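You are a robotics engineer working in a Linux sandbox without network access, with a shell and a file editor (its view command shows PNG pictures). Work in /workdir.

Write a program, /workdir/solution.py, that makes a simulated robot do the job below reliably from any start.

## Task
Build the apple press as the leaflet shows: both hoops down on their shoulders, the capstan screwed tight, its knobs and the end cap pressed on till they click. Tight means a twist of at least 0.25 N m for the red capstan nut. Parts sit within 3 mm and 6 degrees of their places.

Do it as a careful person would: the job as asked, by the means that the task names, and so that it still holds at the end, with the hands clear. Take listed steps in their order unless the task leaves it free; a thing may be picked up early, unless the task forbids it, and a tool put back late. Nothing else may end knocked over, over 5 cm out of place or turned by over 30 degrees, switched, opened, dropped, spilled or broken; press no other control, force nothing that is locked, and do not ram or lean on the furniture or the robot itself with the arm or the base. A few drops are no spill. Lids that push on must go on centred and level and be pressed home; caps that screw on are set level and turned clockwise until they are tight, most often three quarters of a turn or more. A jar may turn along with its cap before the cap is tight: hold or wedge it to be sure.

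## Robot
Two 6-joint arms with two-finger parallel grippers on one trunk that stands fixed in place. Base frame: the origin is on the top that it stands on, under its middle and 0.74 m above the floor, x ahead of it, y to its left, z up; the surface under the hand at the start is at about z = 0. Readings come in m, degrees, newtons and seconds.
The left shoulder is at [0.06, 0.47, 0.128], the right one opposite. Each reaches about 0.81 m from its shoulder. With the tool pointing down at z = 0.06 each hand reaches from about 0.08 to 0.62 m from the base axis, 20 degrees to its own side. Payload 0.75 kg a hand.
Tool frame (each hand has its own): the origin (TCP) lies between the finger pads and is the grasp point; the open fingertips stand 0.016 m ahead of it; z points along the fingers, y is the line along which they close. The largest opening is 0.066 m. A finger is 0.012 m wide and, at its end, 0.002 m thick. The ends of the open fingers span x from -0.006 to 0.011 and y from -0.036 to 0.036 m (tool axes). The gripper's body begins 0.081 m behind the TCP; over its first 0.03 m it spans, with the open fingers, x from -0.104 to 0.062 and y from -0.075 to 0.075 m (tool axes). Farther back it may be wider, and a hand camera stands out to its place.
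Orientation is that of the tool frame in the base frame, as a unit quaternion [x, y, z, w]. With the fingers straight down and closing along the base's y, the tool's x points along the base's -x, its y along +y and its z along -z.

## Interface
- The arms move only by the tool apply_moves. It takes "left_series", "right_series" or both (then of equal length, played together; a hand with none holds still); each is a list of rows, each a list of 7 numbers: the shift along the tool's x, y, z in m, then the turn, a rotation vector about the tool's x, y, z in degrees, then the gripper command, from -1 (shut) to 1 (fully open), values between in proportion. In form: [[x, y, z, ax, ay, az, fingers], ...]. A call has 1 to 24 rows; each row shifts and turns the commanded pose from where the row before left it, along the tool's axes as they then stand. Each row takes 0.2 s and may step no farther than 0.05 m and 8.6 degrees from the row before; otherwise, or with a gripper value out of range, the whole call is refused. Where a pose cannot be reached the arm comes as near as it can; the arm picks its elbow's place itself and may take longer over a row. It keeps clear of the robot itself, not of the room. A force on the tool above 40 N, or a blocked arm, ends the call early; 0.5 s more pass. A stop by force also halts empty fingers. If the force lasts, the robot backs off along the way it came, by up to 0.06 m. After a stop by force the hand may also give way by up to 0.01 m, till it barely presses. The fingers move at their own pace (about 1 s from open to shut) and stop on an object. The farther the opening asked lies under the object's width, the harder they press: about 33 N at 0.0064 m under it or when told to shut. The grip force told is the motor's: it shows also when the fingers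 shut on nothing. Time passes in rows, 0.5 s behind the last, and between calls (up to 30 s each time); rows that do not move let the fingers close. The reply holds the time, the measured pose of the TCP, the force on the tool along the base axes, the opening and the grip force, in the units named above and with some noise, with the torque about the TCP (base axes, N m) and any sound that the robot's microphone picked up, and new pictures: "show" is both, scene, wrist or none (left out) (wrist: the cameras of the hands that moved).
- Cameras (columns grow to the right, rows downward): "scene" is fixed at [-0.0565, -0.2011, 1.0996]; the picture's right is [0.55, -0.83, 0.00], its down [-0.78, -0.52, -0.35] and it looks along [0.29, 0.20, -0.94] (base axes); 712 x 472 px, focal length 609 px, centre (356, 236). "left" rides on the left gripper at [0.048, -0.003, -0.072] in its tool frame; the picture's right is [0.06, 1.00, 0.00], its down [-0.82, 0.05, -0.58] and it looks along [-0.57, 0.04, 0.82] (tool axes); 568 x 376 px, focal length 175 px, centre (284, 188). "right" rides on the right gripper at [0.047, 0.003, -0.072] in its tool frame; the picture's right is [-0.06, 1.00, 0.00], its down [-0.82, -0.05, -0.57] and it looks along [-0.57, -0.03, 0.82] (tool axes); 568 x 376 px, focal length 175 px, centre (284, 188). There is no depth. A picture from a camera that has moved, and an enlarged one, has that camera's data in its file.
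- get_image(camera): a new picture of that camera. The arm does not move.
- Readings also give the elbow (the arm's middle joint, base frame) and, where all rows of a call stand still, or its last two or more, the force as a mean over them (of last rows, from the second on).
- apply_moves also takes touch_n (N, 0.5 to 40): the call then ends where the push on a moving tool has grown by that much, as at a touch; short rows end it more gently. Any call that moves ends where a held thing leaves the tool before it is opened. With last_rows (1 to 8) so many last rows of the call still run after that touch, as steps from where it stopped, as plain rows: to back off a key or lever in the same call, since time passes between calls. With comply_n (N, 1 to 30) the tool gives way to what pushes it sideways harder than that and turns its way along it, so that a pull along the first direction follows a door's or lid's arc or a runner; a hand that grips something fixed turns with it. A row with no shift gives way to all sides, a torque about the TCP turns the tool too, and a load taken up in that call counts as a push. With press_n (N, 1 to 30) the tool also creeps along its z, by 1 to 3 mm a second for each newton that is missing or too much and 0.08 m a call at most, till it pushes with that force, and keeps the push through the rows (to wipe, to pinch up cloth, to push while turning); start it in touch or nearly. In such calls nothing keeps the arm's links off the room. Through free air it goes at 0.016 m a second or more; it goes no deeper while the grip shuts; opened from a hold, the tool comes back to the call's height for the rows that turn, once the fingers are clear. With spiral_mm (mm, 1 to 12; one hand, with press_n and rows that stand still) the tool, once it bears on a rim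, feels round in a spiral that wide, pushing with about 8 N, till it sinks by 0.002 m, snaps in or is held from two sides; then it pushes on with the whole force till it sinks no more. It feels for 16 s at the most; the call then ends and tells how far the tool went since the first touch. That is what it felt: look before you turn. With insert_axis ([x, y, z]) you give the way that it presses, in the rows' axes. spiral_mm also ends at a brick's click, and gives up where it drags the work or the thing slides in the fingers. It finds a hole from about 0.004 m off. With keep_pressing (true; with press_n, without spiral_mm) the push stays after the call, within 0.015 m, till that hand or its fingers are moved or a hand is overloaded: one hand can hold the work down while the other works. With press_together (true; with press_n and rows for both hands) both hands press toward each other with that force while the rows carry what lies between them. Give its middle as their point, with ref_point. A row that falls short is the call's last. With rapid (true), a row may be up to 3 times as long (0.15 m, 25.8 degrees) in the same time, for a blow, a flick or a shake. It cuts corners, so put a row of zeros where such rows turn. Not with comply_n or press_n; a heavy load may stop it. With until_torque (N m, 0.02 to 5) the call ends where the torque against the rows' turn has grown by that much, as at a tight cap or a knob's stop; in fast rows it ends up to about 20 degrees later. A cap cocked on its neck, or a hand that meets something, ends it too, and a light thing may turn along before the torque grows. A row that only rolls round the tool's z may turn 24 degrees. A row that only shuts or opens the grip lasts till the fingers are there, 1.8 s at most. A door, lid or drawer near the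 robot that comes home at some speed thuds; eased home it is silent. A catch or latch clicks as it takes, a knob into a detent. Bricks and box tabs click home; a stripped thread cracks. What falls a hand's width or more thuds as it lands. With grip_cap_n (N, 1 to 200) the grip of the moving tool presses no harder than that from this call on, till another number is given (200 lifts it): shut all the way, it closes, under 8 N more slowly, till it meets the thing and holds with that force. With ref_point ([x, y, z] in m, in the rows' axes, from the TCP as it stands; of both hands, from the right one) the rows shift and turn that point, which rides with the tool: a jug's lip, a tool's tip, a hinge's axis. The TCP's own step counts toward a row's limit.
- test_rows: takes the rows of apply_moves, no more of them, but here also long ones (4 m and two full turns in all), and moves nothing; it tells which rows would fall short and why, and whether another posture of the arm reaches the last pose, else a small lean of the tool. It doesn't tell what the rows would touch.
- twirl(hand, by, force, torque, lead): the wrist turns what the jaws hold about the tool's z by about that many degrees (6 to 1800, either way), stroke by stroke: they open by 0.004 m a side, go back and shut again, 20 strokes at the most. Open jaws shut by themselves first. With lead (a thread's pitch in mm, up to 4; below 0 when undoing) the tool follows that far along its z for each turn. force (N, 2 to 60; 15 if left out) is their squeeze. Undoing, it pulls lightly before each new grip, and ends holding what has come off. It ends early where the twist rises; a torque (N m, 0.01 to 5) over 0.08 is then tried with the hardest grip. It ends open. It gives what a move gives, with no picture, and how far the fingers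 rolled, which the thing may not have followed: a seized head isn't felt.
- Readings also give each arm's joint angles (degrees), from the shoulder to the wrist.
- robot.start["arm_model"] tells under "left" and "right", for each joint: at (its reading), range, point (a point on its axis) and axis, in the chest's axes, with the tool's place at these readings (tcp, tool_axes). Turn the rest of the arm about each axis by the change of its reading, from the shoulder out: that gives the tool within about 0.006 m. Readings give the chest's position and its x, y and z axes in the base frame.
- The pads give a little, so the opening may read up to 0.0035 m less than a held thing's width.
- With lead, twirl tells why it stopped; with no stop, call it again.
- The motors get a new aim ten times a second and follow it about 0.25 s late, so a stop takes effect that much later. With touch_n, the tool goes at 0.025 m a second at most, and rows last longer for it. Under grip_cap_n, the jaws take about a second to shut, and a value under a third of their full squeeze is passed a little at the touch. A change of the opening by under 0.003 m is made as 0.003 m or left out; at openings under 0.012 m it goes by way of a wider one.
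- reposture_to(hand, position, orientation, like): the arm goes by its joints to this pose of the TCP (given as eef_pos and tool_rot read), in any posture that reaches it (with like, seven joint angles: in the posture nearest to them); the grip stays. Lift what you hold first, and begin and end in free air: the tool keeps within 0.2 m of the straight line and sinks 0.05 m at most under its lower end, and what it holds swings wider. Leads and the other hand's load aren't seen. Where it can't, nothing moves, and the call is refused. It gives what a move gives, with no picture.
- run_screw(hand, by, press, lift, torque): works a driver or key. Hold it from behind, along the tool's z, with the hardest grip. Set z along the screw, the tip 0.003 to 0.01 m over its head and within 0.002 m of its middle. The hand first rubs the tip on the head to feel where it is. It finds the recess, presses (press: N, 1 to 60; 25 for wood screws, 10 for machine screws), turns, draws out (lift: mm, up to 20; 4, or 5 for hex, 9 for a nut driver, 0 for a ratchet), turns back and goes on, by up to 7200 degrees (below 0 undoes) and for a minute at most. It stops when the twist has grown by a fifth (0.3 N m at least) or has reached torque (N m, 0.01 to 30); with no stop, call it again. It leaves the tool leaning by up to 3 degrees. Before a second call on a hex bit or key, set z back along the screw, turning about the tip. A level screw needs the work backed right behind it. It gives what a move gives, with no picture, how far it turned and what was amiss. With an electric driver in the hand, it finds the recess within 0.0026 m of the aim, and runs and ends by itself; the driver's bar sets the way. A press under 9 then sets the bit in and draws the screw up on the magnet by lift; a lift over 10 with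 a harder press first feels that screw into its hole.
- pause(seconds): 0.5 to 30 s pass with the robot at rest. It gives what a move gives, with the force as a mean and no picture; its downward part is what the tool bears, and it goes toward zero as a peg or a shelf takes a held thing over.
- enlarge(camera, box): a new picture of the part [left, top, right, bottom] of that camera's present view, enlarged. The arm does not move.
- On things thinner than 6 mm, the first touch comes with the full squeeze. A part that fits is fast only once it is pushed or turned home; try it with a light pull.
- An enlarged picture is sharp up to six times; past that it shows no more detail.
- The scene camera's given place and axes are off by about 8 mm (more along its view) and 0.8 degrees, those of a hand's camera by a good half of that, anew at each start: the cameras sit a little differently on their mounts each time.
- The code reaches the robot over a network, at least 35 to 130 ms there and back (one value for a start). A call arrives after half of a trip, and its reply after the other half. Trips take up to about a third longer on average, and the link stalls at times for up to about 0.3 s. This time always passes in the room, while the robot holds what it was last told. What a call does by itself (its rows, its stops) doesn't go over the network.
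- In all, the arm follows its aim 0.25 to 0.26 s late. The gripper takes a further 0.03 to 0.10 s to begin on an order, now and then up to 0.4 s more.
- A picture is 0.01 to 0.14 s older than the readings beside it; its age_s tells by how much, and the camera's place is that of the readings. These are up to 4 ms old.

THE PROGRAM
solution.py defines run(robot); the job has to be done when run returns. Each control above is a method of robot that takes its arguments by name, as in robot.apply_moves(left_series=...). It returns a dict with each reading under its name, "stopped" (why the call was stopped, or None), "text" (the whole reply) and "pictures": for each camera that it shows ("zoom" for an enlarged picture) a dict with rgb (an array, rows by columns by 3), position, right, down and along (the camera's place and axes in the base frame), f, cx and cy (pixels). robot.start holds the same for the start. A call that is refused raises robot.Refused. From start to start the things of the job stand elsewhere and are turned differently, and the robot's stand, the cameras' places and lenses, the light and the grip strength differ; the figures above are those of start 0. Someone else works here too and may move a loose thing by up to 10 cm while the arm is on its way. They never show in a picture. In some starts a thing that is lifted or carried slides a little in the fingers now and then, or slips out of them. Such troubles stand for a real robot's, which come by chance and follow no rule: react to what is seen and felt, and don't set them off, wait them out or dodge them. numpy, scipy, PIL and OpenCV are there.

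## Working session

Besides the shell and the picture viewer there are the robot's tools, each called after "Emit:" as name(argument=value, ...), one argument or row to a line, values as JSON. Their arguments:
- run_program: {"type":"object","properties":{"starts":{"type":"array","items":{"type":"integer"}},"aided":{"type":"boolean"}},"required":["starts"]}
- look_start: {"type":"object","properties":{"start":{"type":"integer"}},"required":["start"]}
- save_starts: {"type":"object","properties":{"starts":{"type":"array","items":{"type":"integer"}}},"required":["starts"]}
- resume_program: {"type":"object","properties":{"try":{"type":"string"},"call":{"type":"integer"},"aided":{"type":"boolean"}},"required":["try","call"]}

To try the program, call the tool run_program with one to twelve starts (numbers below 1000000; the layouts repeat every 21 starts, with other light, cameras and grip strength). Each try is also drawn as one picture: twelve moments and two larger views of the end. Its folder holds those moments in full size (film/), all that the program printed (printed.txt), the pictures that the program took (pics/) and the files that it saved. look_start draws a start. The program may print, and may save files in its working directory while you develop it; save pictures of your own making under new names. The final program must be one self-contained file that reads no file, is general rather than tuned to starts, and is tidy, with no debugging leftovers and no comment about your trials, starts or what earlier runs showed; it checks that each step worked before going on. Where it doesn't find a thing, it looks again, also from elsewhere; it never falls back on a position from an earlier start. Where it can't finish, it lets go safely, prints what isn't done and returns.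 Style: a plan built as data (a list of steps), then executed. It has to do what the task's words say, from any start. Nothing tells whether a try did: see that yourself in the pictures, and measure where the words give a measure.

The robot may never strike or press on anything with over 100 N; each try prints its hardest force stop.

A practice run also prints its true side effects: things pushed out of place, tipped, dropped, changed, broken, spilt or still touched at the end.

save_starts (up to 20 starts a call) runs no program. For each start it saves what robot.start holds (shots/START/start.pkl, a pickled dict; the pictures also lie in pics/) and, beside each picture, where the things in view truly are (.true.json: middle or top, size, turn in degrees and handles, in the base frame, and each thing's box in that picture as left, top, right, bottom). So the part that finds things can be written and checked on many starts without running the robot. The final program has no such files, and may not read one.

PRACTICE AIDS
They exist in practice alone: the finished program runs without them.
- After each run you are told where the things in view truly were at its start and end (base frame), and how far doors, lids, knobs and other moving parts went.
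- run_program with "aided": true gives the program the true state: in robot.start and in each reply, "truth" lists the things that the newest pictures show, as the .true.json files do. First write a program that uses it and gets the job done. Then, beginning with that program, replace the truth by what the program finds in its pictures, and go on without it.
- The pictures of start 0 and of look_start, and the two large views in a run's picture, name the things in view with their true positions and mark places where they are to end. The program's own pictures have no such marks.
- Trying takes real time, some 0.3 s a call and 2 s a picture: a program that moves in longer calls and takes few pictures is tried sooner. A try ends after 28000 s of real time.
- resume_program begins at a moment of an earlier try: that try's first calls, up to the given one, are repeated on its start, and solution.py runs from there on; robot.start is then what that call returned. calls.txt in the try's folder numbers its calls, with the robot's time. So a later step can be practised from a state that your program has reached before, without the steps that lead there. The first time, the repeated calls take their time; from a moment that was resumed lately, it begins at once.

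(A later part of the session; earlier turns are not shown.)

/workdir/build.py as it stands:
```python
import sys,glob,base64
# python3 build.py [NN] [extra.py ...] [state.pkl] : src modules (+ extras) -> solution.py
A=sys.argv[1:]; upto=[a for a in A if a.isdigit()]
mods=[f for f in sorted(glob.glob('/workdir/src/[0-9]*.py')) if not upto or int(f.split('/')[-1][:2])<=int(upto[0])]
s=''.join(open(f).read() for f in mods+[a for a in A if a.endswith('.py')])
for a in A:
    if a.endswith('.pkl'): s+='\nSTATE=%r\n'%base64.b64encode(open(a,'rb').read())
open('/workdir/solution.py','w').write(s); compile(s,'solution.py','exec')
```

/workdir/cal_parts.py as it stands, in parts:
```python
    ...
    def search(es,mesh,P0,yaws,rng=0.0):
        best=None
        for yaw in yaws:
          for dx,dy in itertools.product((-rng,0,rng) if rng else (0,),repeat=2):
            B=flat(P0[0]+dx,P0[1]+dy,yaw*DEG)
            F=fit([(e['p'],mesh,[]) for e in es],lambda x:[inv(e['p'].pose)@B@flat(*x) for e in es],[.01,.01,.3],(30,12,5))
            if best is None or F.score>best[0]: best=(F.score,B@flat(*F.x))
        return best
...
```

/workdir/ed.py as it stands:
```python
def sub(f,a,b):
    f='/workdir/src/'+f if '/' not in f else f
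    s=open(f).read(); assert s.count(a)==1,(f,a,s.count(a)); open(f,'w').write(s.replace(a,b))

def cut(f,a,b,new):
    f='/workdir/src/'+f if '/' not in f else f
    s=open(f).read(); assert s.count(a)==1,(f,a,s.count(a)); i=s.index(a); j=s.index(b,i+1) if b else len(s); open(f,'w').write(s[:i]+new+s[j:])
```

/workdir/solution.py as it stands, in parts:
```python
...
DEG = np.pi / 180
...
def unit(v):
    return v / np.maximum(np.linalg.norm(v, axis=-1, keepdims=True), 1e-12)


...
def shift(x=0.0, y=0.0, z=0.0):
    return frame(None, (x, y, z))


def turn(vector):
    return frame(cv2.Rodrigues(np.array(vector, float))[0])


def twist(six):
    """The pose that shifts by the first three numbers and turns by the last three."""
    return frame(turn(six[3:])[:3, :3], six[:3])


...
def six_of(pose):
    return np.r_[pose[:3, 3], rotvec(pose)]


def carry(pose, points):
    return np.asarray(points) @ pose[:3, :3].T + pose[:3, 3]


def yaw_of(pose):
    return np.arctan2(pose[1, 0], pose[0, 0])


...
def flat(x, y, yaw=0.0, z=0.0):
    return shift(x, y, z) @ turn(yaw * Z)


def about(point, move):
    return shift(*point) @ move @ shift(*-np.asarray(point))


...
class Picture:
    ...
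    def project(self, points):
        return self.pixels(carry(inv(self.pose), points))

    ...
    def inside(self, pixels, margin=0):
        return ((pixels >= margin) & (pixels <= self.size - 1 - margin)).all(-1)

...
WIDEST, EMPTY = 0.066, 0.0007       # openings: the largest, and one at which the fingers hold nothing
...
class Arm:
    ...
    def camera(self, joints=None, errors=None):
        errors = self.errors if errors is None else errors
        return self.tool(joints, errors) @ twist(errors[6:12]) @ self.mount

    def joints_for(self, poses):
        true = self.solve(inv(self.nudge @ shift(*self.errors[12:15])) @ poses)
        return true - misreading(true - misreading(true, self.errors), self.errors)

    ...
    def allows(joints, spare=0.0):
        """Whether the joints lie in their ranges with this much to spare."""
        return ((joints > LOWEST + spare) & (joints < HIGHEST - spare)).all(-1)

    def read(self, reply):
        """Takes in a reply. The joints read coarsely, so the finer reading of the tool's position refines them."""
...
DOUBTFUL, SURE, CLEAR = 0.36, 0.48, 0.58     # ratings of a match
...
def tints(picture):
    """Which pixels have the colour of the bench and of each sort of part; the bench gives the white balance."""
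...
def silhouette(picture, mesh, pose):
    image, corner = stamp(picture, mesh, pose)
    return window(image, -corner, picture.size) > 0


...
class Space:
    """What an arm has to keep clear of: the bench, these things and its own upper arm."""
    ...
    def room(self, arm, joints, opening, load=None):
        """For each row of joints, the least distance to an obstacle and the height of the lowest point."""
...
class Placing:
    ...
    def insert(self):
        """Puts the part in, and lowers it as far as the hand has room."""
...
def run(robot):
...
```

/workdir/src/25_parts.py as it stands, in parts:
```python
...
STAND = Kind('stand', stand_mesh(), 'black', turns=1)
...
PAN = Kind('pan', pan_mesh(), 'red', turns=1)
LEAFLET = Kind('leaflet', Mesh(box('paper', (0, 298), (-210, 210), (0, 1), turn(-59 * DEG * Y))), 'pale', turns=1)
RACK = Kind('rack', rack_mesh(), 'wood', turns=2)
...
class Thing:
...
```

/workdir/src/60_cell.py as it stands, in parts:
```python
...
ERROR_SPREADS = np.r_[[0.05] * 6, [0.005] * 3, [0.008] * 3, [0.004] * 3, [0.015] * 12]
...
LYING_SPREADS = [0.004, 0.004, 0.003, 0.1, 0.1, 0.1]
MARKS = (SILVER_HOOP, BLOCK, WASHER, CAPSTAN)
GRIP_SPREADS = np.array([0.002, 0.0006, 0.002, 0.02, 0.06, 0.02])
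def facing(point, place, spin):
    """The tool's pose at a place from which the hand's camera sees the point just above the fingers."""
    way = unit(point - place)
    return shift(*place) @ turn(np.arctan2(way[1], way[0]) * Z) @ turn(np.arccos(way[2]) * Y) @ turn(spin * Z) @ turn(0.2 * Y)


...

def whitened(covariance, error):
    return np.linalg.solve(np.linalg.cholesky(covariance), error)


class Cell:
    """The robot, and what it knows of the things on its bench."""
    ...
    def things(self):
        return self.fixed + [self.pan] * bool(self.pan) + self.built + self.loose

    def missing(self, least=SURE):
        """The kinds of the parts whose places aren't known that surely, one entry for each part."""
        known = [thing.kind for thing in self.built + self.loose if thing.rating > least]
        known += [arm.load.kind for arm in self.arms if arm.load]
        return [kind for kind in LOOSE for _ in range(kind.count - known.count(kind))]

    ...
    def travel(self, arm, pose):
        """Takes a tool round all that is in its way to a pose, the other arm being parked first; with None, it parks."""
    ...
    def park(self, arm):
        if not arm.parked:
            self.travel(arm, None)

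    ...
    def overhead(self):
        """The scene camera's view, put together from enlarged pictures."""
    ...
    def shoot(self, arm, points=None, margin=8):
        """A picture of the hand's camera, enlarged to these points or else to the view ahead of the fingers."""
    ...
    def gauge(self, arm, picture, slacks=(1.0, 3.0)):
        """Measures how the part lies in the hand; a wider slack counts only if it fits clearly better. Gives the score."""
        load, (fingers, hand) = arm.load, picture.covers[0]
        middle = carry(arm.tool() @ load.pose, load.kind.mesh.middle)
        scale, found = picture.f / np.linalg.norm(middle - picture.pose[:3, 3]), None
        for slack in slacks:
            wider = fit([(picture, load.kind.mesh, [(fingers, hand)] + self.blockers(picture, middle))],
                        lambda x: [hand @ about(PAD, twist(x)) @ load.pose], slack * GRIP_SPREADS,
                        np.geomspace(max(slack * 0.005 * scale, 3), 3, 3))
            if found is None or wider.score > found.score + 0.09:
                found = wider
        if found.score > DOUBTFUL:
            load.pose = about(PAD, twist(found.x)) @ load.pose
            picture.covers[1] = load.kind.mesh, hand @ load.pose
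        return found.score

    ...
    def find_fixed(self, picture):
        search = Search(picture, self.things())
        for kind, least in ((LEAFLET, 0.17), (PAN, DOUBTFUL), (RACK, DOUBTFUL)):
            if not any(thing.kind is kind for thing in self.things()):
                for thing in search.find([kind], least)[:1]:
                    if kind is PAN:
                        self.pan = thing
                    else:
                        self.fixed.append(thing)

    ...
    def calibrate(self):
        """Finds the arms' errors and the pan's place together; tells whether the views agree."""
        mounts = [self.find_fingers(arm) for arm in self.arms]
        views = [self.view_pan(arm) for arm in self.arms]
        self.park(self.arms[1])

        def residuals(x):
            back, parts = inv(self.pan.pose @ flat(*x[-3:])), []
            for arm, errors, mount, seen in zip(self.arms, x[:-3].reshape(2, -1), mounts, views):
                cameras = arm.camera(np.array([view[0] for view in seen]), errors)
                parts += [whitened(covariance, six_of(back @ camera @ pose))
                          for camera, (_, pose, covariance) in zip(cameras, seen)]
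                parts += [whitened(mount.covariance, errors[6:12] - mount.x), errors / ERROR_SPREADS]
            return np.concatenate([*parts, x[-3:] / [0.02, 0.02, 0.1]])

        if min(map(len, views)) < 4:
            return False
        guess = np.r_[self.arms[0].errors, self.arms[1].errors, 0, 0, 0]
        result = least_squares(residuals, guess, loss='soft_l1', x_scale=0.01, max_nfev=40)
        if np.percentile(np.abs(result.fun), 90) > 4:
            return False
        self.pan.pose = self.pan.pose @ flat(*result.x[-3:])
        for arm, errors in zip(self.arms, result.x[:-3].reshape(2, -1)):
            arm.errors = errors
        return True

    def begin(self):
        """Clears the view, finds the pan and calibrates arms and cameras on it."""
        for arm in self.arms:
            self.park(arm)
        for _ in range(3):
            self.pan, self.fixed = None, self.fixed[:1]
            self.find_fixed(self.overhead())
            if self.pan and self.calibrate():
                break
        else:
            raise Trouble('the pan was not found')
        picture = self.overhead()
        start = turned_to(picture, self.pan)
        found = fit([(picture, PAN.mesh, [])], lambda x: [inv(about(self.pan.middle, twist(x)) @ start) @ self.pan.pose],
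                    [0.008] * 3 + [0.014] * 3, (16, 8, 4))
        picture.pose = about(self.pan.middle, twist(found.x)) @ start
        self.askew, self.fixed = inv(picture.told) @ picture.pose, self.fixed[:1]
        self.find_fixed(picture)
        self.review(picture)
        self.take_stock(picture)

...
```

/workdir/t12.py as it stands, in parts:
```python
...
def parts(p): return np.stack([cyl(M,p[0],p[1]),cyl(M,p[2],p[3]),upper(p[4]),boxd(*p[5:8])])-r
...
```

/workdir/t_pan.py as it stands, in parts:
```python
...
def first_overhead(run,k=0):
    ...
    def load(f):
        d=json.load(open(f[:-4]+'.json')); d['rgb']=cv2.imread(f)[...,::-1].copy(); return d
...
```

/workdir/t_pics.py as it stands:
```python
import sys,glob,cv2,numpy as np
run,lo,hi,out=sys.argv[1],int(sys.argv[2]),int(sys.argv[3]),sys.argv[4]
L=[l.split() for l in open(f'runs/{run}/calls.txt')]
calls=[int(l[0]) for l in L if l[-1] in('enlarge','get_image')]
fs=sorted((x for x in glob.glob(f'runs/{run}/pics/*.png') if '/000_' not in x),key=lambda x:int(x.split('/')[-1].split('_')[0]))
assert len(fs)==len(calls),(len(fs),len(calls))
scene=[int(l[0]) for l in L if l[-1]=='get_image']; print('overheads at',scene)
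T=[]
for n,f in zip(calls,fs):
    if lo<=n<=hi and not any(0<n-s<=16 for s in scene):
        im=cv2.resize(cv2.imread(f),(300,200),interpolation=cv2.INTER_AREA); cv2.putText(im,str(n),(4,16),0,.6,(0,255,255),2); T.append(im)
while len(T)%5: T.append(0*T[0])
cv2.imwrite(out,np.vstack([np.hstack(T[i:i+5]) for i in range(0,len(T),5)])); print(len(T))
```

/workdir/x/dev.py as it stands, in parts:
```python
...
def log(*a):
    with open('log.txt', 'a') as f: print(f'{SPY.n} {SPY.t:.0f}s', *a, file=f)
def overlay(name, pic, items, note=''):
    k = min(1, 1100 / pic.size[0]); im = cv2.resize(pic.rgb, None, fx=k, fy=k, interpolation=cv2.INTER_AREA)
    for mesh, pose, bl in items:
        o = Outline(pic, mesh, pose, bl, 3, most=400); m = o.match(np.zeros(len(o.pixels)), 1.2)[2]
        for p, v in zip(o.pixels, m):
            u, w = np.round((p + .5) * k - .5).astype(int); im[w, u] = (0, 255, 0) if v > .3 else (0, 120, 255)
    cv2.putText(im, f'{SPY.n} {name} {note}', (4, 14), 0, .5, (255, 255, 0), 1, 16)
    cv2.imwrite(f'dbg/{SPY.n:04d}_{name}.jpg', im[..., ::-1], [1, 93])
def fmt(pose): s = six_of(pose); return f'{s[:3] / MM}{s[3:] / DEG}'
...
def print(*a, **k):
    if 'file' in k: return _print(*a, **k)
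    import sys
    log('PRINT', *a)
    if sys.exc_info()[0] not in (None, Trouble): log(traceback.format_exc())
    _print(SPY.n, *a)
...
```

```bash
cd /workdir && python3 - <<'E'
import json,glob
import numpy as np
r=[]
for s in range(1000,1021):
    f=(glob.glob(f'shots/{s}/pics/*scene.true.json')+glob.glob(f'shots/{s}/*scene.true.json'))[0]
    d=json.load(open(f)); d=d if isinstance(d,list) else d.get('things',d)
    for t in d:
        if 'pan' in t['name']: r.append((s%21,np.round(t['centre'][:2],2).tolist(),{k:v for k,v in t.items() if 'turn' in k or 'yaw' in k}))
print(r)
E
cat off.py | head -50; grep -n "does not show where it was" -B14 -A3 src/*.py | head -90; cat runs/058_start102/printed.txt | head -20
```

```text
[(13, [0.37, 0.05], {'yaw': -95.0}), (14, [0.33, 0.08], {'yaw': -90.0}), (15, [0.34, 0.06], {'yaw': -90.0}), (16, [0.34, 0.01], {'yaw': -90.0}), (17, [0.33, -0.04], {'yaw': -94.0}), (18, [0.35, -0.06], {'yaw': -89.0}), (19, [0.34, -0.04], {'yaw': -90.0}), (20, [0.4, -0.04], {'yaw': -98.0}), (0, [0.34, -0.02], {'yaw': -89.0}), (1, [0.34, -0.04], {'yaw': -90.0}), (2, [0.34, 0.06], {'yaw': -90.0}), (3, [0.35, 0.02], {'yaw': -87.0}), (4, [0.34, 0.01], {'yaw': -90.0}), (5, [0.35, 0.06], {'yaw': -91.0}), (6, [0.24, -0.04], {'yaw': -90.0}), (7, [0.36, -0.04], {'yaw': -91.0}), (8, [0.35, -0.04], {'yaw': -87.0}), (9, [0.35, 0.08], {'yaw': -88.0}), (10, [0.41, 0.07], {'yaw': -99.0}), (11, [0.34, 0.01], {'yaw': -90.0}), (12, [0.33, -0.04], {'yaw': -89.0})]
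from cal import *
import json
exec(open('/workdir/x/dev.py').read().split('_sight, _gauge')[0].split('class Spy')[0])
_d=open('/workdir/x/dev.py').read(); exec(_d[_d.index('def pack'):_d.index('def opening')])
def state(run,n=None):
    fs=sorted(glob.glob(f'/workdir/runs/{run}/state_*.pkl')); f=[x for x in fs if n is None or int(x[-8:-4])<=n][-1]
    cell=restore(None,pickle.load(open(f,'rb'))); return cell
def picture(run,n,cell=None,side=None,opening=None,gain=1):
    calls=[int(l.split()[0]) for l in open(f'/workdir/runs/{run}/calls.txt') if 'enlarge' in l or 'get_image' in l]
    fs=sorted((x for x in glob.glob(f'/workdir/runs/{run}/pics/*.png') if '/000_' not in x),key=lambda x:int(x.split('/')[-1].split('_')[0]))
    f=fs[calls.index(n)-len(calls)]; d=json.load(open(f[:-4]+'.json')); d['rgb']=cv2.imread(f)[...,::-1].copy()
    p=Picture(d,gain); p.raw=d['rgb']
    if side:
        arm=cell.arms[side=='right']; arm.joints=arm.solve(p.told@inv(arm.mount)); arm.nudge=np.eye(4); p.pose=arm.camera(); hand=inv(p.pose)@arm.tool()
        p.covers=[(finger_mesh(opening or arm.opening),hand)]
        if arm.load: p.covers.append((arm.load.kind.mesh,hand@arm.load.pose))
    return p
def overhead(run,n,cell):
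    """n: call of the last tile"""
    ps=[picture(run,k) for k in range(n-15,n+1)]; whole=picture(run,n-16).raw; h,w=whole.shape[0]//4,whole.shape[1]//4; rows=[]
    for i in range(4):
        rows.append(np.hstack([np.minimum(ps[4*i+j].raw*np.median((whole[i*h:i*h+h,j*w:j*w+w]+1.)/(cv2.resize(ps[4*i+j].raw,(w,h))+1.),axis=(0,1)),255).astype(np.uint8) for j in range(4)]))
    t=ps[0].told; p=Picture(dict(rgb=np.vstack(rows),f=ps[0].f,cx=ps[0].centre[0]+.5,cy=ps[0].centre[1]+.5,right=t[:3,0],down=t[:3,1],along=t[:3,2],position=t[:3,3])); p.pose=p.told@cell.askew; return p
def tintmap(p):
    t=tints(p); im=np.zeros_like(p.rgb)
    for k,c in dict(bench=(0,90,0),red=(255,0,0),wood=(255,160,60),brass=(255,255,0),black=(60,60,160),pale=(255,255,255)).items(): im[t[k]]=c
    return im

def replay(run,n,gain=None):
    """cell, arm and picture as they were at the hand picture of call n"""
    st=pickle.load(open(f'/workdir/runs/{run}/rec/state_{n:04d}.pkl','rb')); cell=restore(None,st); arm=cell.arms[st['tag']=='right']
    p=picture(run,n,gain=gain or arm.gain); p.pose,p.doubt=arm.camera(),0.003; hand=inv(p.pose)@arm.tool()
    p.covers=[(finger_mesh(arm.opening+0.002*bool(arm.load)),hand)]+([(arm.load.kind.mesh,hand@arm.load.pose)] if arm.load else [])
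    cell.shoot=lambda *a,**k: p
    return cell,arm,p
src/70_hands.py-168-    def tool_at(self, height, x=0.0, y=0.0):
src/70_hands.py-169-        return self.place @ shift(x, y, height) @ inv(self.arm.load.pose)
src/70_hands.py-170-
src/70_hands.py-171-    def offset(self):
src/70_hands.py-172-        """Where the part's foot is, seen from its place."""
src/70_hands.py-173-        return carry(inv(self.place) @ self.arm.tool(), self.point) - self.foot
src/70_hands.py-174-
src/70_hands.py-175-    def look(self, slack, grip_slacks):
src/70_hands.py-176-        """Measures the held part and the base that it goes on in one picture."""
src/70_hands.py-177-        cell, arm, base = self.cell, self.arm, self.seat.base
src/70_hands.py-178-        picture = cell.shoot(arm, np.vstack([load_points(arm), base.points]), 4)
src/70_hands.py-179-        if cell.gauge(arm, picture, grip_slacks) < DOUBTFUL / 2:
src/70_hands.py-180-            raise Trouble(f'the {self.kind.name} does not show in the hand')
src/70_hands.py-181-        if cell.sight(arm, picture, base, slack) < DOUBTFUL:
src/70_hands.py:182:            raise Trouble(f'the {base.kind.name} does not show where it was')
src/70_hands.py-183-
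src/70_hands.py-184-    def line_up(self, height, tolerance, x=0.0, y=0.0):
src/70_hands.py-185-        """Brings the foot to this height over its place."""
end cap: the pan does not show where it was
The press is built.
```

```bash
cd /workdir && sed -n '795,832p' runs/058_start102/calls.txt | cut -c1-150; python3 t_pics.py 058_start102 790 824 /tmp/m102.png
```

```text
795 1456.4 s apply_moves
796 1458.2 s apply_moves
797 1459.6 s apply_moves
798 1462.0 s apply_moves
799 1465.0 s reposture_to
800 1468.9 s apply_moves
801 1469.0 s enlarge
802 1469.1 s enlarge
803 1470.7 s apply_moves
804 1473.2 s apply_moves
805 1474.6 s apply_moves
806 1475.6 s apply_moves
807 1478.0 s apply_moves
808 1478.1 s enlarge
809 1479.3 s reposture_to
810 1484.3 s apply_moves
811 1484.4 s enlarge
812 1487.0 s apply_moves
813 1487.1 s enlarge
814 1489.2 s reposture_to
815 1491.4 s apply_moves
816 1494.3 s reposture_to
817 1498.8 s apply_moves
818 1498.9 s enlarge
819 1500.3 s apply_moves
820 1501.8 s apply_moves
821 1502.7 s apply_moves
822 1505.0 s apply_moves
823 1505.8 s reposture_to
824 1509.8 s apply_moves
825 1509.9 s get_image
826 1510.0 s enlarge
827 1510.0 s enlarge
828 1510.1 s enlarge
829 1510.2 s enlarge
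830 1510.3 s enlarge
831 1510.4 s enlarge
832 1510.5 s enlarge
overheads at [5, 84, 825]
10
```

View /tmp/m102.png

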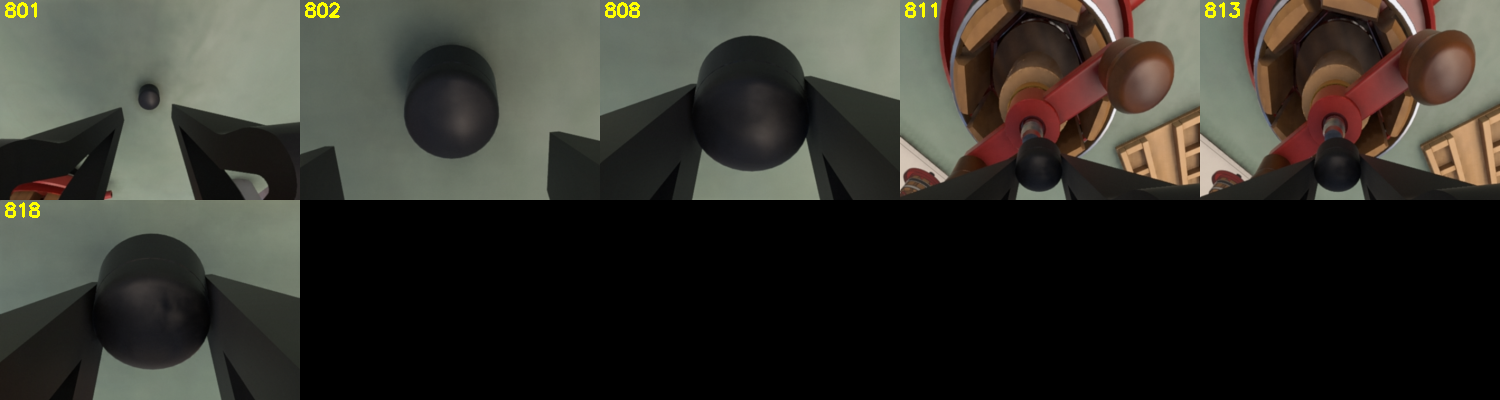

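```bash
cd /workdir && python3 - <<'E'
from ed import sub
f='src/60_cell.py'
sub(f,'''def whitened(covariance, error):''','''def with_spout_placed(search, pan):
    """The pan looks alike every eighth of a turn but for its spout; gives it turned so that it covers most red."""
    def red(pose):
        return search.tints['red'][silhouette(search.small, PAN.mesh, search.back @ pose)].sum()

    return Thing(PAN, max((pan.pose @ turn(k * 45 * DEG * Z) for k in range(8)), key=red), pan.rating)


def whitened(covariance, error):''')
sub(f,'''                        self.pan = thing
''','''                        self.pan = with_spout_placed(search, thing)
''')
sub(f,'''    def begin(self):
        """Clears the view, finds the pan and calibrates arms and cameras on it."""
        for arm in self.arms:
            self.park(arm)
        for _ in range(3):
            self.pan, self.fixed = None, self.fixed[:1]
            self.find_fixed(self.overhead())
            if self.pan and self.calibrate():
                break
        else:
''','''    def bench_views(self):
        """Pictures of the bench from above and from each hand in turn, held higher than all that may stand there."""
        for point in np.array([[0.3, 0, 0], [0.45, 0, 0], [0.15, 0, 0]]):
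            for arm in self.arms:
                self.park(arm)
            yield self.overhead()
            for arm in self.arms:
                self.travel(arm, facing(point, point - 0.22 * unit((point - arm.shoulder) * [1, 1, 0]) + 0.3 * Z, 0))
                yield self.shoot(arm)

    def begin(self):
        """Finds the pan, calibrates arms and cameras on it, and then finds the parts."""
        for picture in self.bench_views():
            picture.doubt = UNCALIBRATED
            self.find_fixed(picture)
            if self.pan and self.calibrate():
                break
            self.pan = None
        else:
''')
sub(f,'''        picture.pose = about(self.pan.middle, twist(found.x)) @ start
''','''        if found.score > DOUBTFUL:
            picture.pose = about(self.pan.middle, twist(found.x)) @ start
''')
sub(f,'''MARKS = (SILVER''','''UNCALIBRATED = 0.01     # how far off a camera's given place may be along its view
MARKS = (SILVER''')
E
grep -n "class Thing" -A8 src/25_parts.py; python3 build.py && python3 lint.py
cat > x/e53.py <<'E'


_find_fixed = Cell.find_fixed
def find_fixed_(s, pic):
    s.__dict__.setdefault('skip', 1 + int(SPY.start['left_eef_pos'][0] * 1e4) % 4)
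    had = s.pan; _find_fixed(s, pic)
    log('find_fixed', pic.size, s.pan and (round(float(s.pan.rating), 2), fmt(s.pan.pose)), [(t.kind.name, round(float(t.rating), 2), (t.middle * 1000).round()) for t in s.fixed[1:]], 'skip', s.skip)
    overlay('fixed', pic, [(t.kind.mesh, inv(pic.pose) @ t.pose, pic.covers) for t in s.things() if t.kind is not STAND and pic.inside(pic.project(t.middle)) and carry(inv(pic.pose), t.middle)[2] > .06])
    if s.skip > 0 and not had: s.skip -= 1; s.pan = None
Cell.find_fixed = find_fixed_
def experiment(cell):
    print('PAN', fmt(cell.pan.pose), 'askew', fmt(cell.askew), 'missing', [k.name for k in cell.missing(0)])
E
cat > t_pan3.py <<'E'
from t_pan import *
from multiprocessing import Pool
def one(run):
    cell,p=first_overhead(run); p.doubt=UNCALIBRATED; cell.fixed+=[Thing(LEAFLET,shift(5,5)),Thing(RACK,shift(5,5))]; cell.find_fixed(p)
    return f'{run.split("start")[1]}:{cell.pan.rating:.2f}/{yaw_of(cell.pan.pose)/DEG:.0f}'
runs={}
for d in sorted(glob.glob('runs/03[6]_*')+glob.glob('runs/04[01]_*')+glob.glob('runs/05[35678]_*')): runs[d.split('start')[1]]=d.split('/')[1]
with Pool(2) as P: print(*P.map(one,[runs[k] for k in '29 75 105 97 45 69 73 85 101 96 94 95 98 99 100 102 103 104'.split()]))
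E
time python3 t_pan3.py; python3 - <<'E'
exec(open('/workdir/solution.py').read())
import pickle
class R: start=pickle.load(open('/workdir/shots/0/start.pkl','rb'))
c=Cell(R)
for point in np.array([[0.3, 0, 0], [0.45, 0, 0], [0.15, 0, 0]]):
    for arm in c.arms:
        pose=facing(point, point - 0.22 * unit((point - arm.shoulder) * [1, 1, 0]) + 0.3 * Z, 0); q=arm.joints_for(pose)
        print(point,arm.side,(q/DEG).round(),arm.allows(q,3*DEG),np.round(Space(c.things()).room(arm,q[None],WIDEST),3).ravel())
E
```

```text
171:class Thing:
172-    kind: Kind
173-    pose: np.ndarray
174-    rating: float = 1.0     # how well it matched the last picture that showed it
175-
176-    @property
177-    def middle(self):
178-        return carry(self.pose, self.kind.mesh.middle)
179-
2313 lines; longest [129, 129, 129, 129, 130, 130, 130, 130] 0
29:0.71/3 75:0.71/1 105:0.69/-0 97:0.73/-4 45:0.72/3 69:0.75/0 73:0.73/-9 85:0.69/0 101:0.76/-3 96:0.69/0 94:0.71/-10 95:0.73/-0 98:0.74/1 99:0.72/0 100:0.72/-0 102:0.73/1 103:0.75/-0 104:0.70/-7
[0.3 0.  0. ] left [ 63. -25. 104.   0.  76.   0.] True [0.04  0.283]
[0.3 0.  0. ] right [ 63. -25. 104.   0.  76.   0.] True [0.04  0.283]
[0.45 0.   0.  ] left [50. -9. 90. -0. 74.  0.] True [0.04  0.283]
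[0.45 0.   0.  ] right [50. -9. 90. -0. 74.  0.] True [0.04  0.283]
[0.15 0.   0.  ] left [ 79. -34. 110.   0.  79.  -0.] True [0.04  0.283]
[0.15 0.   0.  ] right [ 79. -34. 110.   0.  79.  -0.] True [0.04  0.283]
real	0m11.360s
user	0m18.563s
sys	0m1.954s
```

```bash
cd /workdir && python3 build.py x/dev.py x/e53.py
```

```text
(no output)
```

Emit:
run_program(
  starts=[96,27,52,62],
)

```text
start 96: the program ran to its end; ended at 136 s after 112 calls; force stops 0; side effects: none; picture: runs/059_start96/film.png
truly, at the start (base frame, m): red press pan middle [0.326, -0.038, 0.086], turned -89.0 degrees; oak stave middle [0.377, 0.16, 0.049], turned 147.0 degrees; oak stave middle [0.202, 0.324, 0.049], turned -86.0 degrees; oak stave middle [0.157, 0.137, 0.049], turned -92.0 degrees; oak stave middle [0.094, 0.146, 0.049], turned 93.0 degrees; oak stave middle [0.443, 0.195, 0.049], turned 115.0 degrees; oak stave middle [0.511, -0.007, 0.049], turned 132.0 degrees; oak stave middle [0.134, 0.281, 0.049], turned -100.0 degrees; oak stave middle [0.074, -0.048, 0.049], turned -115.0 degrees; steel drain plate middle [0.218, -0.238, 0.009], turned -76.0 degrees; black hoop middle [0.257, -0.455, 0.009], turned -103.0 degrees; silver hoop middle [0.402, 0.298, 0.007], turned -83.0 degrees; wooden press plate middle [0.348, -0.224, 0.014], turned 80.0 degrees; round beech block middle [0.483, -0.11, 0.014], turned 63.0 degrees; round beech block middle [0.48, 0.12, 0.014], turned 30.0 degrees; brass thrust washer middle [0.495, -0.217, 0.005], turned 175.0 degrees
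truly, at the end (base frame, m): red press pan middle [0.326, -0.038, 0.086], turned -89.0 degrees; oak stave middle [0.377, 0.16, 0.049], turned 147.0 degrees; oak stave middle [0.202, 0.324, 0.049], turned -86.0 degrees; oak stave middle [0.157, 0.137, 0.049], turned -92.0 degrees; oak stave middle [0.094, 0.146, 0.049], turned 93.0 degrees; oak stave middle [0.443, 0.195, 0.049], turned 115.0 degrees; oak stave middle [0.511, -0.007, 0.049], turned 132.0 degrees; oak stave middle [0.134, 0.281, 0.049], turned -100.0 degrees; oak stave middle [0.074, -0.048, 0.049], turned -115.0 degrees; steel drain plate middle [0.218, -0.238, 0.009], turned -76.0 degrees; black hoop middle [0.257, -0.455, 0.009], turned -103.0 degrees; silver hoop middle [0.402, 0.298, 0.007], turned -83.0 degrees; wooden press plate middle [0.348, -0.224, 0.014], turned 80.0 degrees; round beech block middle [0.483, -0.11, 0.014], turned 63.0 degrees; round beech block middle [0.48, 0.12, 0.014], turned 30.0 degrees; brass thrust washer middle [0.495, -0.217, 0.005], turned 175.0 degrees
112 PAN [331.94 -37.09  -0.  ][0.   0.   0.67] askew [ -3.29  14.97 -24.19][-0.91  1.08 -0.31] missing []

start 27: the program ran to its end; ended at 155 s after 127 calls; force stops 0; side effects: none; picture: runs/059_start27/film.png
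truly, at the start (base frame, m): red press pan middle [0.245, -0.04, 0.086], turned -90.0 degrees; oak stave middle [-0.051, 0.302, 0.049], turned -18.0 degrees; oak stave middle [0.04, 0.267, 0.049], turned -88.0 degrees; oak stave middle [0.055, 0.176, 0.049], turned -70.0 degrees; oak stave middle [0.263, 0.12, 0.049], turned -153.0 degrees; oak stave middle [0.308, 0.174, 0.049], turned 66.0 degrees; oak stave middle [0.153, 0.254, 0.057], turned -72.0 degrees; oak stave middle [0.406, 0.058, 0.049], turned 126.0 degrees; oak stave middle [0.409, -0.112, 0.049], turned -97.0 degrees; steel drain plate middle [0.145, -0.208, 0.009], turned -86.0 degrees; black hoop middle [0.265, -0.354, 0.009], turned 67.0 degrees; silver hoop middle [0.44, 0.287, 0.007], turned 37.0 degrees; wooden press plate middle [0.3, -0.204, 0.014], turned -86.0 degrees; round beech block middle [0.212, 0.349, 0.014], turned 116.0 degrees; round beech block middle [0.338, 0.101, 0.014], turned 140.0 degrees; brass thrust washer middle [0.1, -0.109, 0.005], turned 82.0 degrees
truly, at the end (base frame, m): red press pan middle [0.245, -0.04, 0.086], turned -90.0 degrees; oak stave middle [-0.051, 0.302, 0.049], turned -18.0 degrees; oak stave middle [0.04, 0.267, 0.049], turned -88.0 degrees; oak stave middle [0.055, 0.176, 0.049], turned -70.0 degrees; oak stave middle [0.263, 0.12, 0.049], turned -153.0 degrees; oak stave middle [0.308, 0.174, 0.049], turned 66.0 degrees; oak stave middle [0.153, 0.254, 0.057], turned -72.0 degrees; oak stave middle [0.406, 0.058, 0.049], turned 126.0 degrees; oak stave middle [0.409, -0.112, 0.049], turned -97.0 degrees; steel drain plate middle [0.145, -0.208, 0.009], turned -86.0 degrees; black hoop middle [0.265, -0.354, 0.009], turned 67.0 degrees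; silver hoop middle [0.44, 0.287, 0.007], turned 37.0 degrees; wooden press plate middle [0.3, -0.204, 0.014], turned -86.0 degrees; round beech block middle [0.212, 0.349, 0.014], turned 116.0 degrees; round beech block middle [0.338, 0.101, 0.014], turned 140.0 degrees; brass thrust washer middle [0.1, -0.109, 0.005], turned 82.0 degrees
127 PAN [320.33 -72.8   -0.  ][  0.     0.   -36.34] askew [ -2.87 -49.16  16.23][ 0.43  0.18 -0.41] missing []

start 52: the program ran to its end; ended at 137 s after 124 calls; force stops 0; side effects: none; picture: runs/059_start52/film.png
truly, at the start (base frame, m): red press pan middle [0.406, 0.067, 0.086], turned -99.0 degrees; oak stave middle [0.098, 0.321, 0.049], turned 61.0 degrees; oak stave middle [0.304, 0.477, 0.049], turned 88.0 degrees; oak stave middle [0.18, 0.148, 0.049], turned -51.0 degrees; oak stave middle [0.242, 0.423, 0.057], turned -79.0 degrees; oak stave middle [0.242, 0.023, 0.049], turned -130.0 degrees; oak stave middle [0.243, 0.17, 0.049], turned 97.0 degrees; oak stave middle [0.239, 0.102, 0.049], turned -60.0 degrees; steel drain plate middle [0.113, 0.005, 0.009], turned -74.0 degrees; black hoop middle [0.184, -0.304, 0.009], turned -147.0 degrees; silver hoop middle [0.388, 0.305, 0.007], turned -90.0 degrees; wooden press plate middle [0.459, -0.272, 0.014], turned 121.0 degrees; round beech block middle [0.398, -0.099, 0.014], turned -37.0 degrees; round beech block middle [0.505, 0.262, 0.014], turned -87.0 degrees; brass thrust washer middle [0.197, -0.041, 0.005], turned 178.0 degrees; red capstan nut middle [0.33, -0.225, 0.016], turned -86.0 degrees
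truly, at the end (base frame, m): red press pan middle [0.406, 0.067, 0.086], turned -99.0 degrees; oak stave middle [0.098, 0.321, 0.049], turned 61.0 degrees; oak stave middle [0.304, 0.477, 0.049], turned 88.0 degrees; oak stave middle [0.503, 0.401, 0.049], turned -22.0 degrees; oak stave middle [0.18, 0.148, 0.049], turned -51.0 degrees; oak stave middle [0.242, 0.423, 0.057], turned -79.0 degrees; oak stave middle [0.242, 0.023, 0.049], turned -130.0 degrees; oak stave middle [0.243, 0.17, 0.049], turned 97.0 degrees; oak stave middle [0.239, 0.102, 0.049], turned -60.0 degrees; steel drain plate middle [0.113, 0.005, 0.009], turned -74.0 degrees; black hoop middle [0.184, -0.304, 0.009], turned -147.0 degrees; silver hoop middle [0.388, 0.305, 0.007], turned -90.0 degrees; wooden press plate middle [0.459, -0.272, 0.014], turned 121.0 degrees; round beech block middle [0.398, -0.099, 0.014], turned -37.0 degrees; round beech block middle [0.505, 0.262, 0.014], turned -87.0 degrees; brass thrust washer middle [0.197, -0.041, 0.005], turned 178.0 degrees
124 PAN [418.4   61.75   0.  ][ 0.    0.   -9.92] askew [-3.31 -5.74  0.03][-0.57 -1.09  0.66] missing []

start 62: the program ran to its end; ended at 144 s after 127 calls; force stops 0; side effects: none; picture: runs/059_start62/film.png
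truly, at the start (base frame, m): red press pan middle [0.399, -0.035, 0.086], turned -98.0 degrees; oak stave middle [0.105, 0.149, 0.049], turned -176.0 degrees; oak stave middle [0.189, -0.004, 0.049], turned -65.0 degrees; oak stave middle [0.241, -0.05, 0.049], turned -105.0 degrees; oak stave middle [0.21, 0.061, 0.049], turned -144.0 degrees; oak stave middle [0.244, 0.004, 0.049], turned 100.0 degrees; oak stave middle [0.499, 0.206, 0.049], turned 48.0 degrees; oak stave middle [0.105, 0.315, 0.049], turned -62.0 degrees; oak stave middle [0.157, 0.115, 0.049], turned 92.0 degrees; steel drain plate middle [0.198, -0.166, 0.009], turned -82.0 degrees; black hoop middle [0.309, -0.444, 0.009], turned 170.0 degrees; silver hoop middle [0.515, 0.323, 0.007], turned -6.0 degrees; wooden press plate middle [0.357, -0.246, 0.014], turned -62.0 degrees; round beech block middle [0.358, 0.113, 0.014], turned -80.0 degrees; round beech block middle [0.46, 0.142, 0.014], turned -77.0 degrees; brass thrust washer middle [0.48, -0.268, 0.005], turned -146.0 degrees
truly, at the end (base frame, m): red press pan middle [0.399, -0.035, 0.086], turned -98.0 degrees; oak stave middle [0.105, 0.149, 0.049], turned -176.0 degrees; oak stave middle [0.189, -0.004, 0.049], turned -65.0 degrees; oak stave middle [0.241, -0.05, 0.049], turned -105.0 degrees; oak stave middle [0.21, 0.061, 0.049], turned -144.0 degrees; oak stave middle [0.244, 0.004, 0.049], turned 100.0 degrees; oak stave middle [0.499, 0.206, 0.049], turned 48.0 degrees; oak stave middle [0.105, 0.315, 0.049], turned -62.0 degrees; oak stave middle [0.157, 0.115, 0.049], turned 92.0 degrees; steel drain plate middle [0.198, -0.166, 0.009], turned -82.0 degrees; black hoop middle [0.309, -0.444, 0.009], turned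 170.0 degrees; silver hoop middle [0.515, 0.323, 0.007], turned -6.0 degrees; wooden press plate middle [0.357, -0.246, 0.014], turned -62.0 degrees; round beech block middle [0.358, 0.113, 0.014], turned -80.0 degrees; round beech block middle [0.46, 0.142, 0.014], turned -77.0 degrees; brass thrust washer middle [0.48, -0.268, 0.005], turned -146.0 degrees
127 PAN [406.73 -36.34   0.  ][ 0.    0.   -7.41] askew [-3.91 -3.78 -0.69][-0.89  0.07 -0.37] missing []
```

```bash
cd /workdir && for s in 96 27 52 62; do echo "== $s"; grep -E "find_fixed|errors" runs/059_start$s/log.txt | cut -c1-260; done; python3 - <<'E'
import cv2,glob,numpy as np
ims=[]
for s in (27,52,62,96):
    for f in sorted(glob.glob(f'/workdir/runs/059_start{s}/dbg/*fixed.jpg'))[1:3]:
        ims.append(cv2.resize(cv2.imread(f),(568,376)))
while len(ims)%3: ims.append(ims[0]*0)
cv2.imwrite('/tmp/fx.png',np.vstack([np.hstack(ims[i:i+3]) for i in range(0,6,3)]))
E
```

```text
== 96
21 8s find_fixed [2848 1888] (0.68, '[352.94  -7.57  -0.  ][0.   0.   0.42]') [('leaflet', 0.46, array([668.,  28., 128.])), ('rack', 0.78, array([276., 224.,  11.]))] skip 2
24 15s find_fixed [568 376] (0.64, '[339.36 -48.07  -0.  ][0.   0.   4.99]') [('leaflet', 0.46, array([668.,  28., 128.])), ('rack', 0.78, array([276., 224.,  11.]))] skip 1
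29 26s find_fixed [568 376] (0.63, '[327.25 -27.55  -0.  ][0.   0.   4.12]') [('leaflet', 0.46, array([668.,  28., 128.])), ('rack', 0.78, array([276., 224.,  11.]))] skip 0
112 132s find_fixed [2848 1888] (0.63, '[331.94 -37.09  -0.  ][0.   0.   0.67]') [('leaflet', 0.56, array([652.,  -7., 128.])), ('rack', 0.76, array([251., 196.,  11.]))] skip 0
112 132s errors [ 0.24 -0.05  0.55 -1.69  0.15 -4.85] [1.56 2.07 0.55] [-0.34 -1.7   0.51] [ 0.33 -0.07 -0.03 -0.15  0.27 -0.14  0.19  0.02  0.26 -0.25  0.36 -0.04] lag [[0.01, -0.8, -0.52, 0.45, -0.14, 0.06], [0.3, 0.51, 0.45, 0.14, 0.12, 0.27], [0.17, 0.06, 
== 27
21 11s find_fixed [2848 1888] (0.72, '[262.1  -54.61   0.  ][ 0.    0.   -0.49]') [('leaflet', 0.43, array([548., -73., 128.])), ('rack', 0.84, array([165., 180.,  11.]))] skip 4
24 20s find_fixed [568 376] (0.67, '[267.45 -63.57  -0.  ][0.   0.   3.81]') [('leaflet', 0.43, array([548., -73., 128.])), ('rack', 0.84, array([165., 180.,  11.]))] skip 3
29 31s find_fixed [568 376] (0.73, '[267.31 -42.52   0.  ][ 0.    0.   -1.46]') [('leaflet', 0.43, array([548., -73., 128.])), ('rack', 0.84, array([165., 180.,  11.]))] skip 2
48 37s find_fixed [2848 1888] (0.72, '[262.14 -54.56   0.  ][ 0.   0.  -0.5]') [('leaflet', 0.43, array([548., -73., 128.])), ('rack', 0.84, array([165., 180.,  11.]))] skip 1
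51 46s find_fixed [568 376] (0.37, '[281.67 -83.2   -0.  ][  0.     0.   -29.53]') [('leaflet', 0.43, array([548., -73., 128.])), ('rack', 0.84, array([165., 180.,  11.]))] skip 0
127 151s find_fixed [2848 1888] (0.37, '[320.33 -72.8   -0.  ][  0.     0.   -36.34]') [('leaflet', 0.56, array([613., -84., 128.])), ('rack', 0.71, array([221., 162.,  11.]))] skip 0
127 151s errors [-7.33  0.3  -0.22 -0.39  1.35 -4.26] [-1.66  2.51  0.63] [ -0.48 -63.61   0.54] [-1.01 -0.06 -0.09 -0.37  0.22 -0.04  0.25 -0.04  0.29  0.38  0.11  0.  ] lag [[-0.05, -0.82, -0.44, 0.62, -0.19, 0.0], [0.42, 0.48, 0.34, 0.06, 0.05, 0.18], [-0.0
== 52
21 9s find_fixed [2848 1888] (0.71, '[443.33  59.     0.  ][ 0.    0.   -9.81]') [('leaflet', 0.53, array([663.,  10., 128.])), ('rack', 0.77, array([263., 317.,  11.]))] skip 3
24 16s find_fixed [568 376] (0.4, '[463.17  17.63   0.  ][  0.     0.   -89.24]') [('leaflet', 0.53, array([663.,  10., 128.])), ('rack', 0.77, array([263., 317.,  11.]))] skip 2
29 33s find_fixed [568 376] (0.67, '[421.98  23.11   0.  ][  0.    0.  -15.4]') [('leaflet', 0.53, array([663.,  10., 128.])), ('rack', 0.77, array([263., 317.,  11.]))] skip 1
48 38s find_fixed [2848 1888] (0.71, '[443.35  59.01   0.  ][ 0.    0.   -9.83]') [('leaflet', 0.53, array([663.,  10., 128.])), ('rack', 0.77, array([263., 317.,  11.]))] skip 0
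124 134s find_fixed [2848 1888] (0.71, '[418.4   61.75   0.  ][ 0.    0.   -9.92]') [('leaflet', 0.2, array([633.,   4., 128.])), ('rack', 0.74, array([238., 322.,  11.]))] skip 0
124 134s errors [-0.87  0.13 -0.09  3.93  0.97  1.67] [ 2.73  3.22 -0.77] [8.49 0.67 0.45] [-0.22  0.09 -0.02  0.13  0.4  -0.24 -0.27  0.15  0.17  0.22  0.43  0.14] lag [[0.04, -0.8, -0.46, 0.55, -0.21, 0.12], [0.29, 0.57, 0.46, 0.03, 0.16, 0.26], [-0.0, 0.03,
== 62
21 10s find_fixed [2848 1888] (0.72, '[416.3  -48.08   0.  ][ 0.    0.   -7.67]') [('leaflet', 0.64, array([ 655., -164.,  128.])), ('rack', 0.8, array([261., 184.,  11.]))] skip 3
24 18s find_fixed [568 376] (0.71, '[423.99 -51.27   0.  ][ 0.    0.   -7.12]') [('leaflet', 0.64, array([ 655., -164.,  128.])), ('rack', 0.8, array([261., 184.,  11.]))] skip 2
29 28s find_fixed [568 376] (0.45, '[412.55 -19.16  -0.  ][ 0.    0.   47.59]') [('leaflet', 0.64, array([ 655., -164.,  128.])), ('rack', 0.8, array([261., 184.,  11.]))] skip 1
48 40s find_fixed [2848 1888] (0.72, '[416.27 -48.01   0.  ][ 0.    0.   -7.69]') [('leaflet', 0.64, array([ 655., -164.,  128.])), ('rack', 0.8, array([261., 184.,  11.]))] skip 0
127 141s find_fixed [2848 1888] (0.72, '[406.73 -36.34   0.  ][ 0.    0.   -7.41]') [('leaflet', 0.53, array([ 642., -152.,  128.])), ('rack', 0.8, array([251., 194.,  11.]))] skip 0
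127 141s errors [-0.3   0.06  0.3   0.75  1.45 -1.62] [-4.66 -1.54  0.07] [ 0.39 -1.99  0.57] [-0.47 -0.24  0.09 -0.01 -0.35 -0.11 -0.1  -0.05  0.38  0.22  0.15  0.13] lag [[0.01, -0.83, -0.52, 0.5, -0.16, 0.06], [0.33, 0.5, 0.37, 0.07, 0.08, 0.31], [-0.21, 0.
```

View /tmp/fx.png

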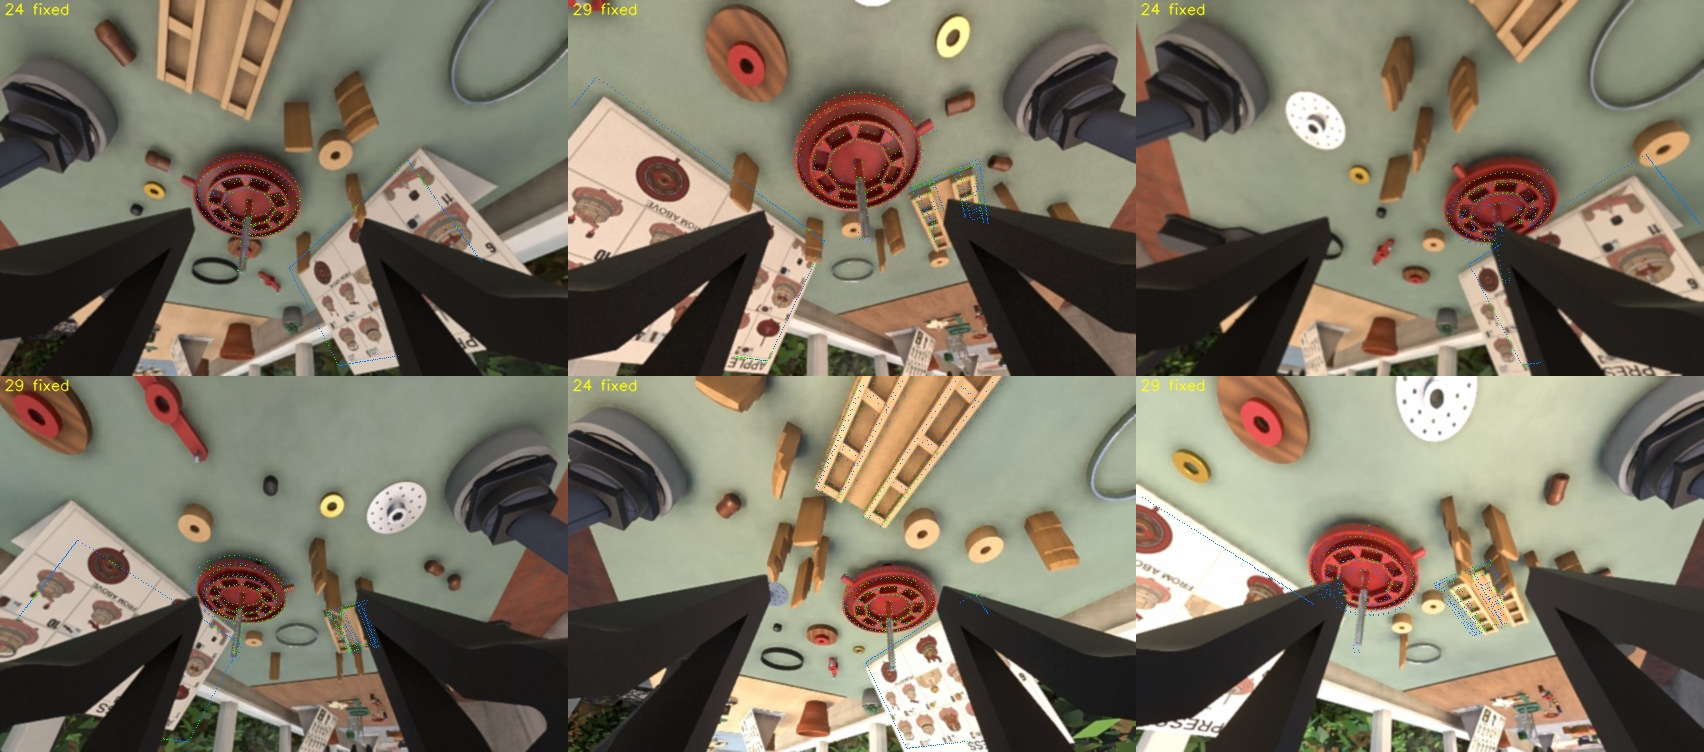

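```bash
cd /workdir && python3 - <<'E'
from ed import sub
f='src/60_cell.py'
sub(f,"(LEAFLET, 0.17), (PAN, DOUBTFUL), (RACK, DOUBTFUL)","(LEAFLET, 0.17), (PAN, SURE), (RACK, DOUBTFUL)")
sub(f,'''        guess = np.r_[self.arms[0].errors''','''        x, y, *_, yaw = np.median([six_of(inv(self.pan.pose) @ arm.camera(joints) @ pose)
                                   for arm, seen in zip(self.arms, views) for joints, pose, _ in seen], axis=0)
        self.pan.pose = self.pan.pose @ flat(x, y, yaw)
        guess = np.r_[self.arms[0].errors''')
sub(f,"        if np.percentile(np.abs(result.fun), 90) > 4:\n","        if np.percentile(np.abs(result.fun), 90) > 4 or np.abs(result.x[:-3].reshape(2, -1) / ERROR_SPREADS).max() > 8:\n")
E
python3 build.py && python3 lint.py; python3 - <<'E'
import glob,pickle,numpy as np,sys
sys.path.insert(0,'/workdir')
from off import *
m=[]
for d in sorted(glob.glob('/workdir/runs/0[3-5]*_start*')):
    fs=sorted(glob.glob(d+'/state_*.pkl'))
    if fs:
        st=pickle.load(open(fs[0],'rb'))
        if st['tag']=='begun':
            e=np.abs(np.array([a['errors'] for a in st['arms']])/ERROR_SPREADS); m.append((round(e.max(),1),int(e.argmax()%27),d.split('/')[-1]))
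m.sort(); print(len(m),m[len(m)//2],m[-8:])
E
cat > x/e53.py <<'E'


_find_fixed = Cell.find_fixed
def find_fixed_(s, pic):
    s.__dict__.setdefault('skip', int(SPY.start['left_eef_pos'][0] * 1e4) % 4 + 1)
    had = s.pan; _find_fixed(s, pic)
    log('find_fixed', pic.size, s.pan and (round(float(s.pan.rating), 2), fmt(s.pan.pose)), 'skip', s.skip)
    if s.skip > 0 and not had: s.skip -= 1; s.pan = None
    elif s.pan and not had and pic.size[0] > 1000: s.pan.pose = s.pan.pose @ flat(0.02, -0.015, 0.22)
Cell.find_fixed = find_fixed_
_ls = least_squares
def least_squares(*a, **k):
    r = _ls(*a, **k); log('lsq', r.nfev, r.status, round(r.cost), np.percentile(np.abs(r.fun), 90).round(2), np.abs(r.x[:-3].reshape(2, -1) / ERROR_SPREADS).max().round(1)); return r
def experiment(cell):
    print('PAN', fmt(cell.pan.pose), 'askew', fmt(cell.askew), 'missing', [k.name for k in cell.missing(0)])
E
grep -c least_squares solution.py; python3 build.py x/dev.py x/e53.py
```

```text
2316 lines; longest [129, 129, 129, 129, 130, 130, 130, 130] 0
98 (np.float64(1.6), 17, '032_start5') [(np.float64(2.1), 25, '032_start2'), (np.float64(2.4), 8, '055_start73'), (np.float64(2.4), 10, '055_start68'), (np.float64(2.4), 11, '053_start62'), (np.float64(2.6), 8, '055_start70'), (np.float64(2.6), 8, '057_start88'), (np.float64(2.6), 24, '049_start0'), (np.float64(15.9), 13, '059_start27')]
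2
```

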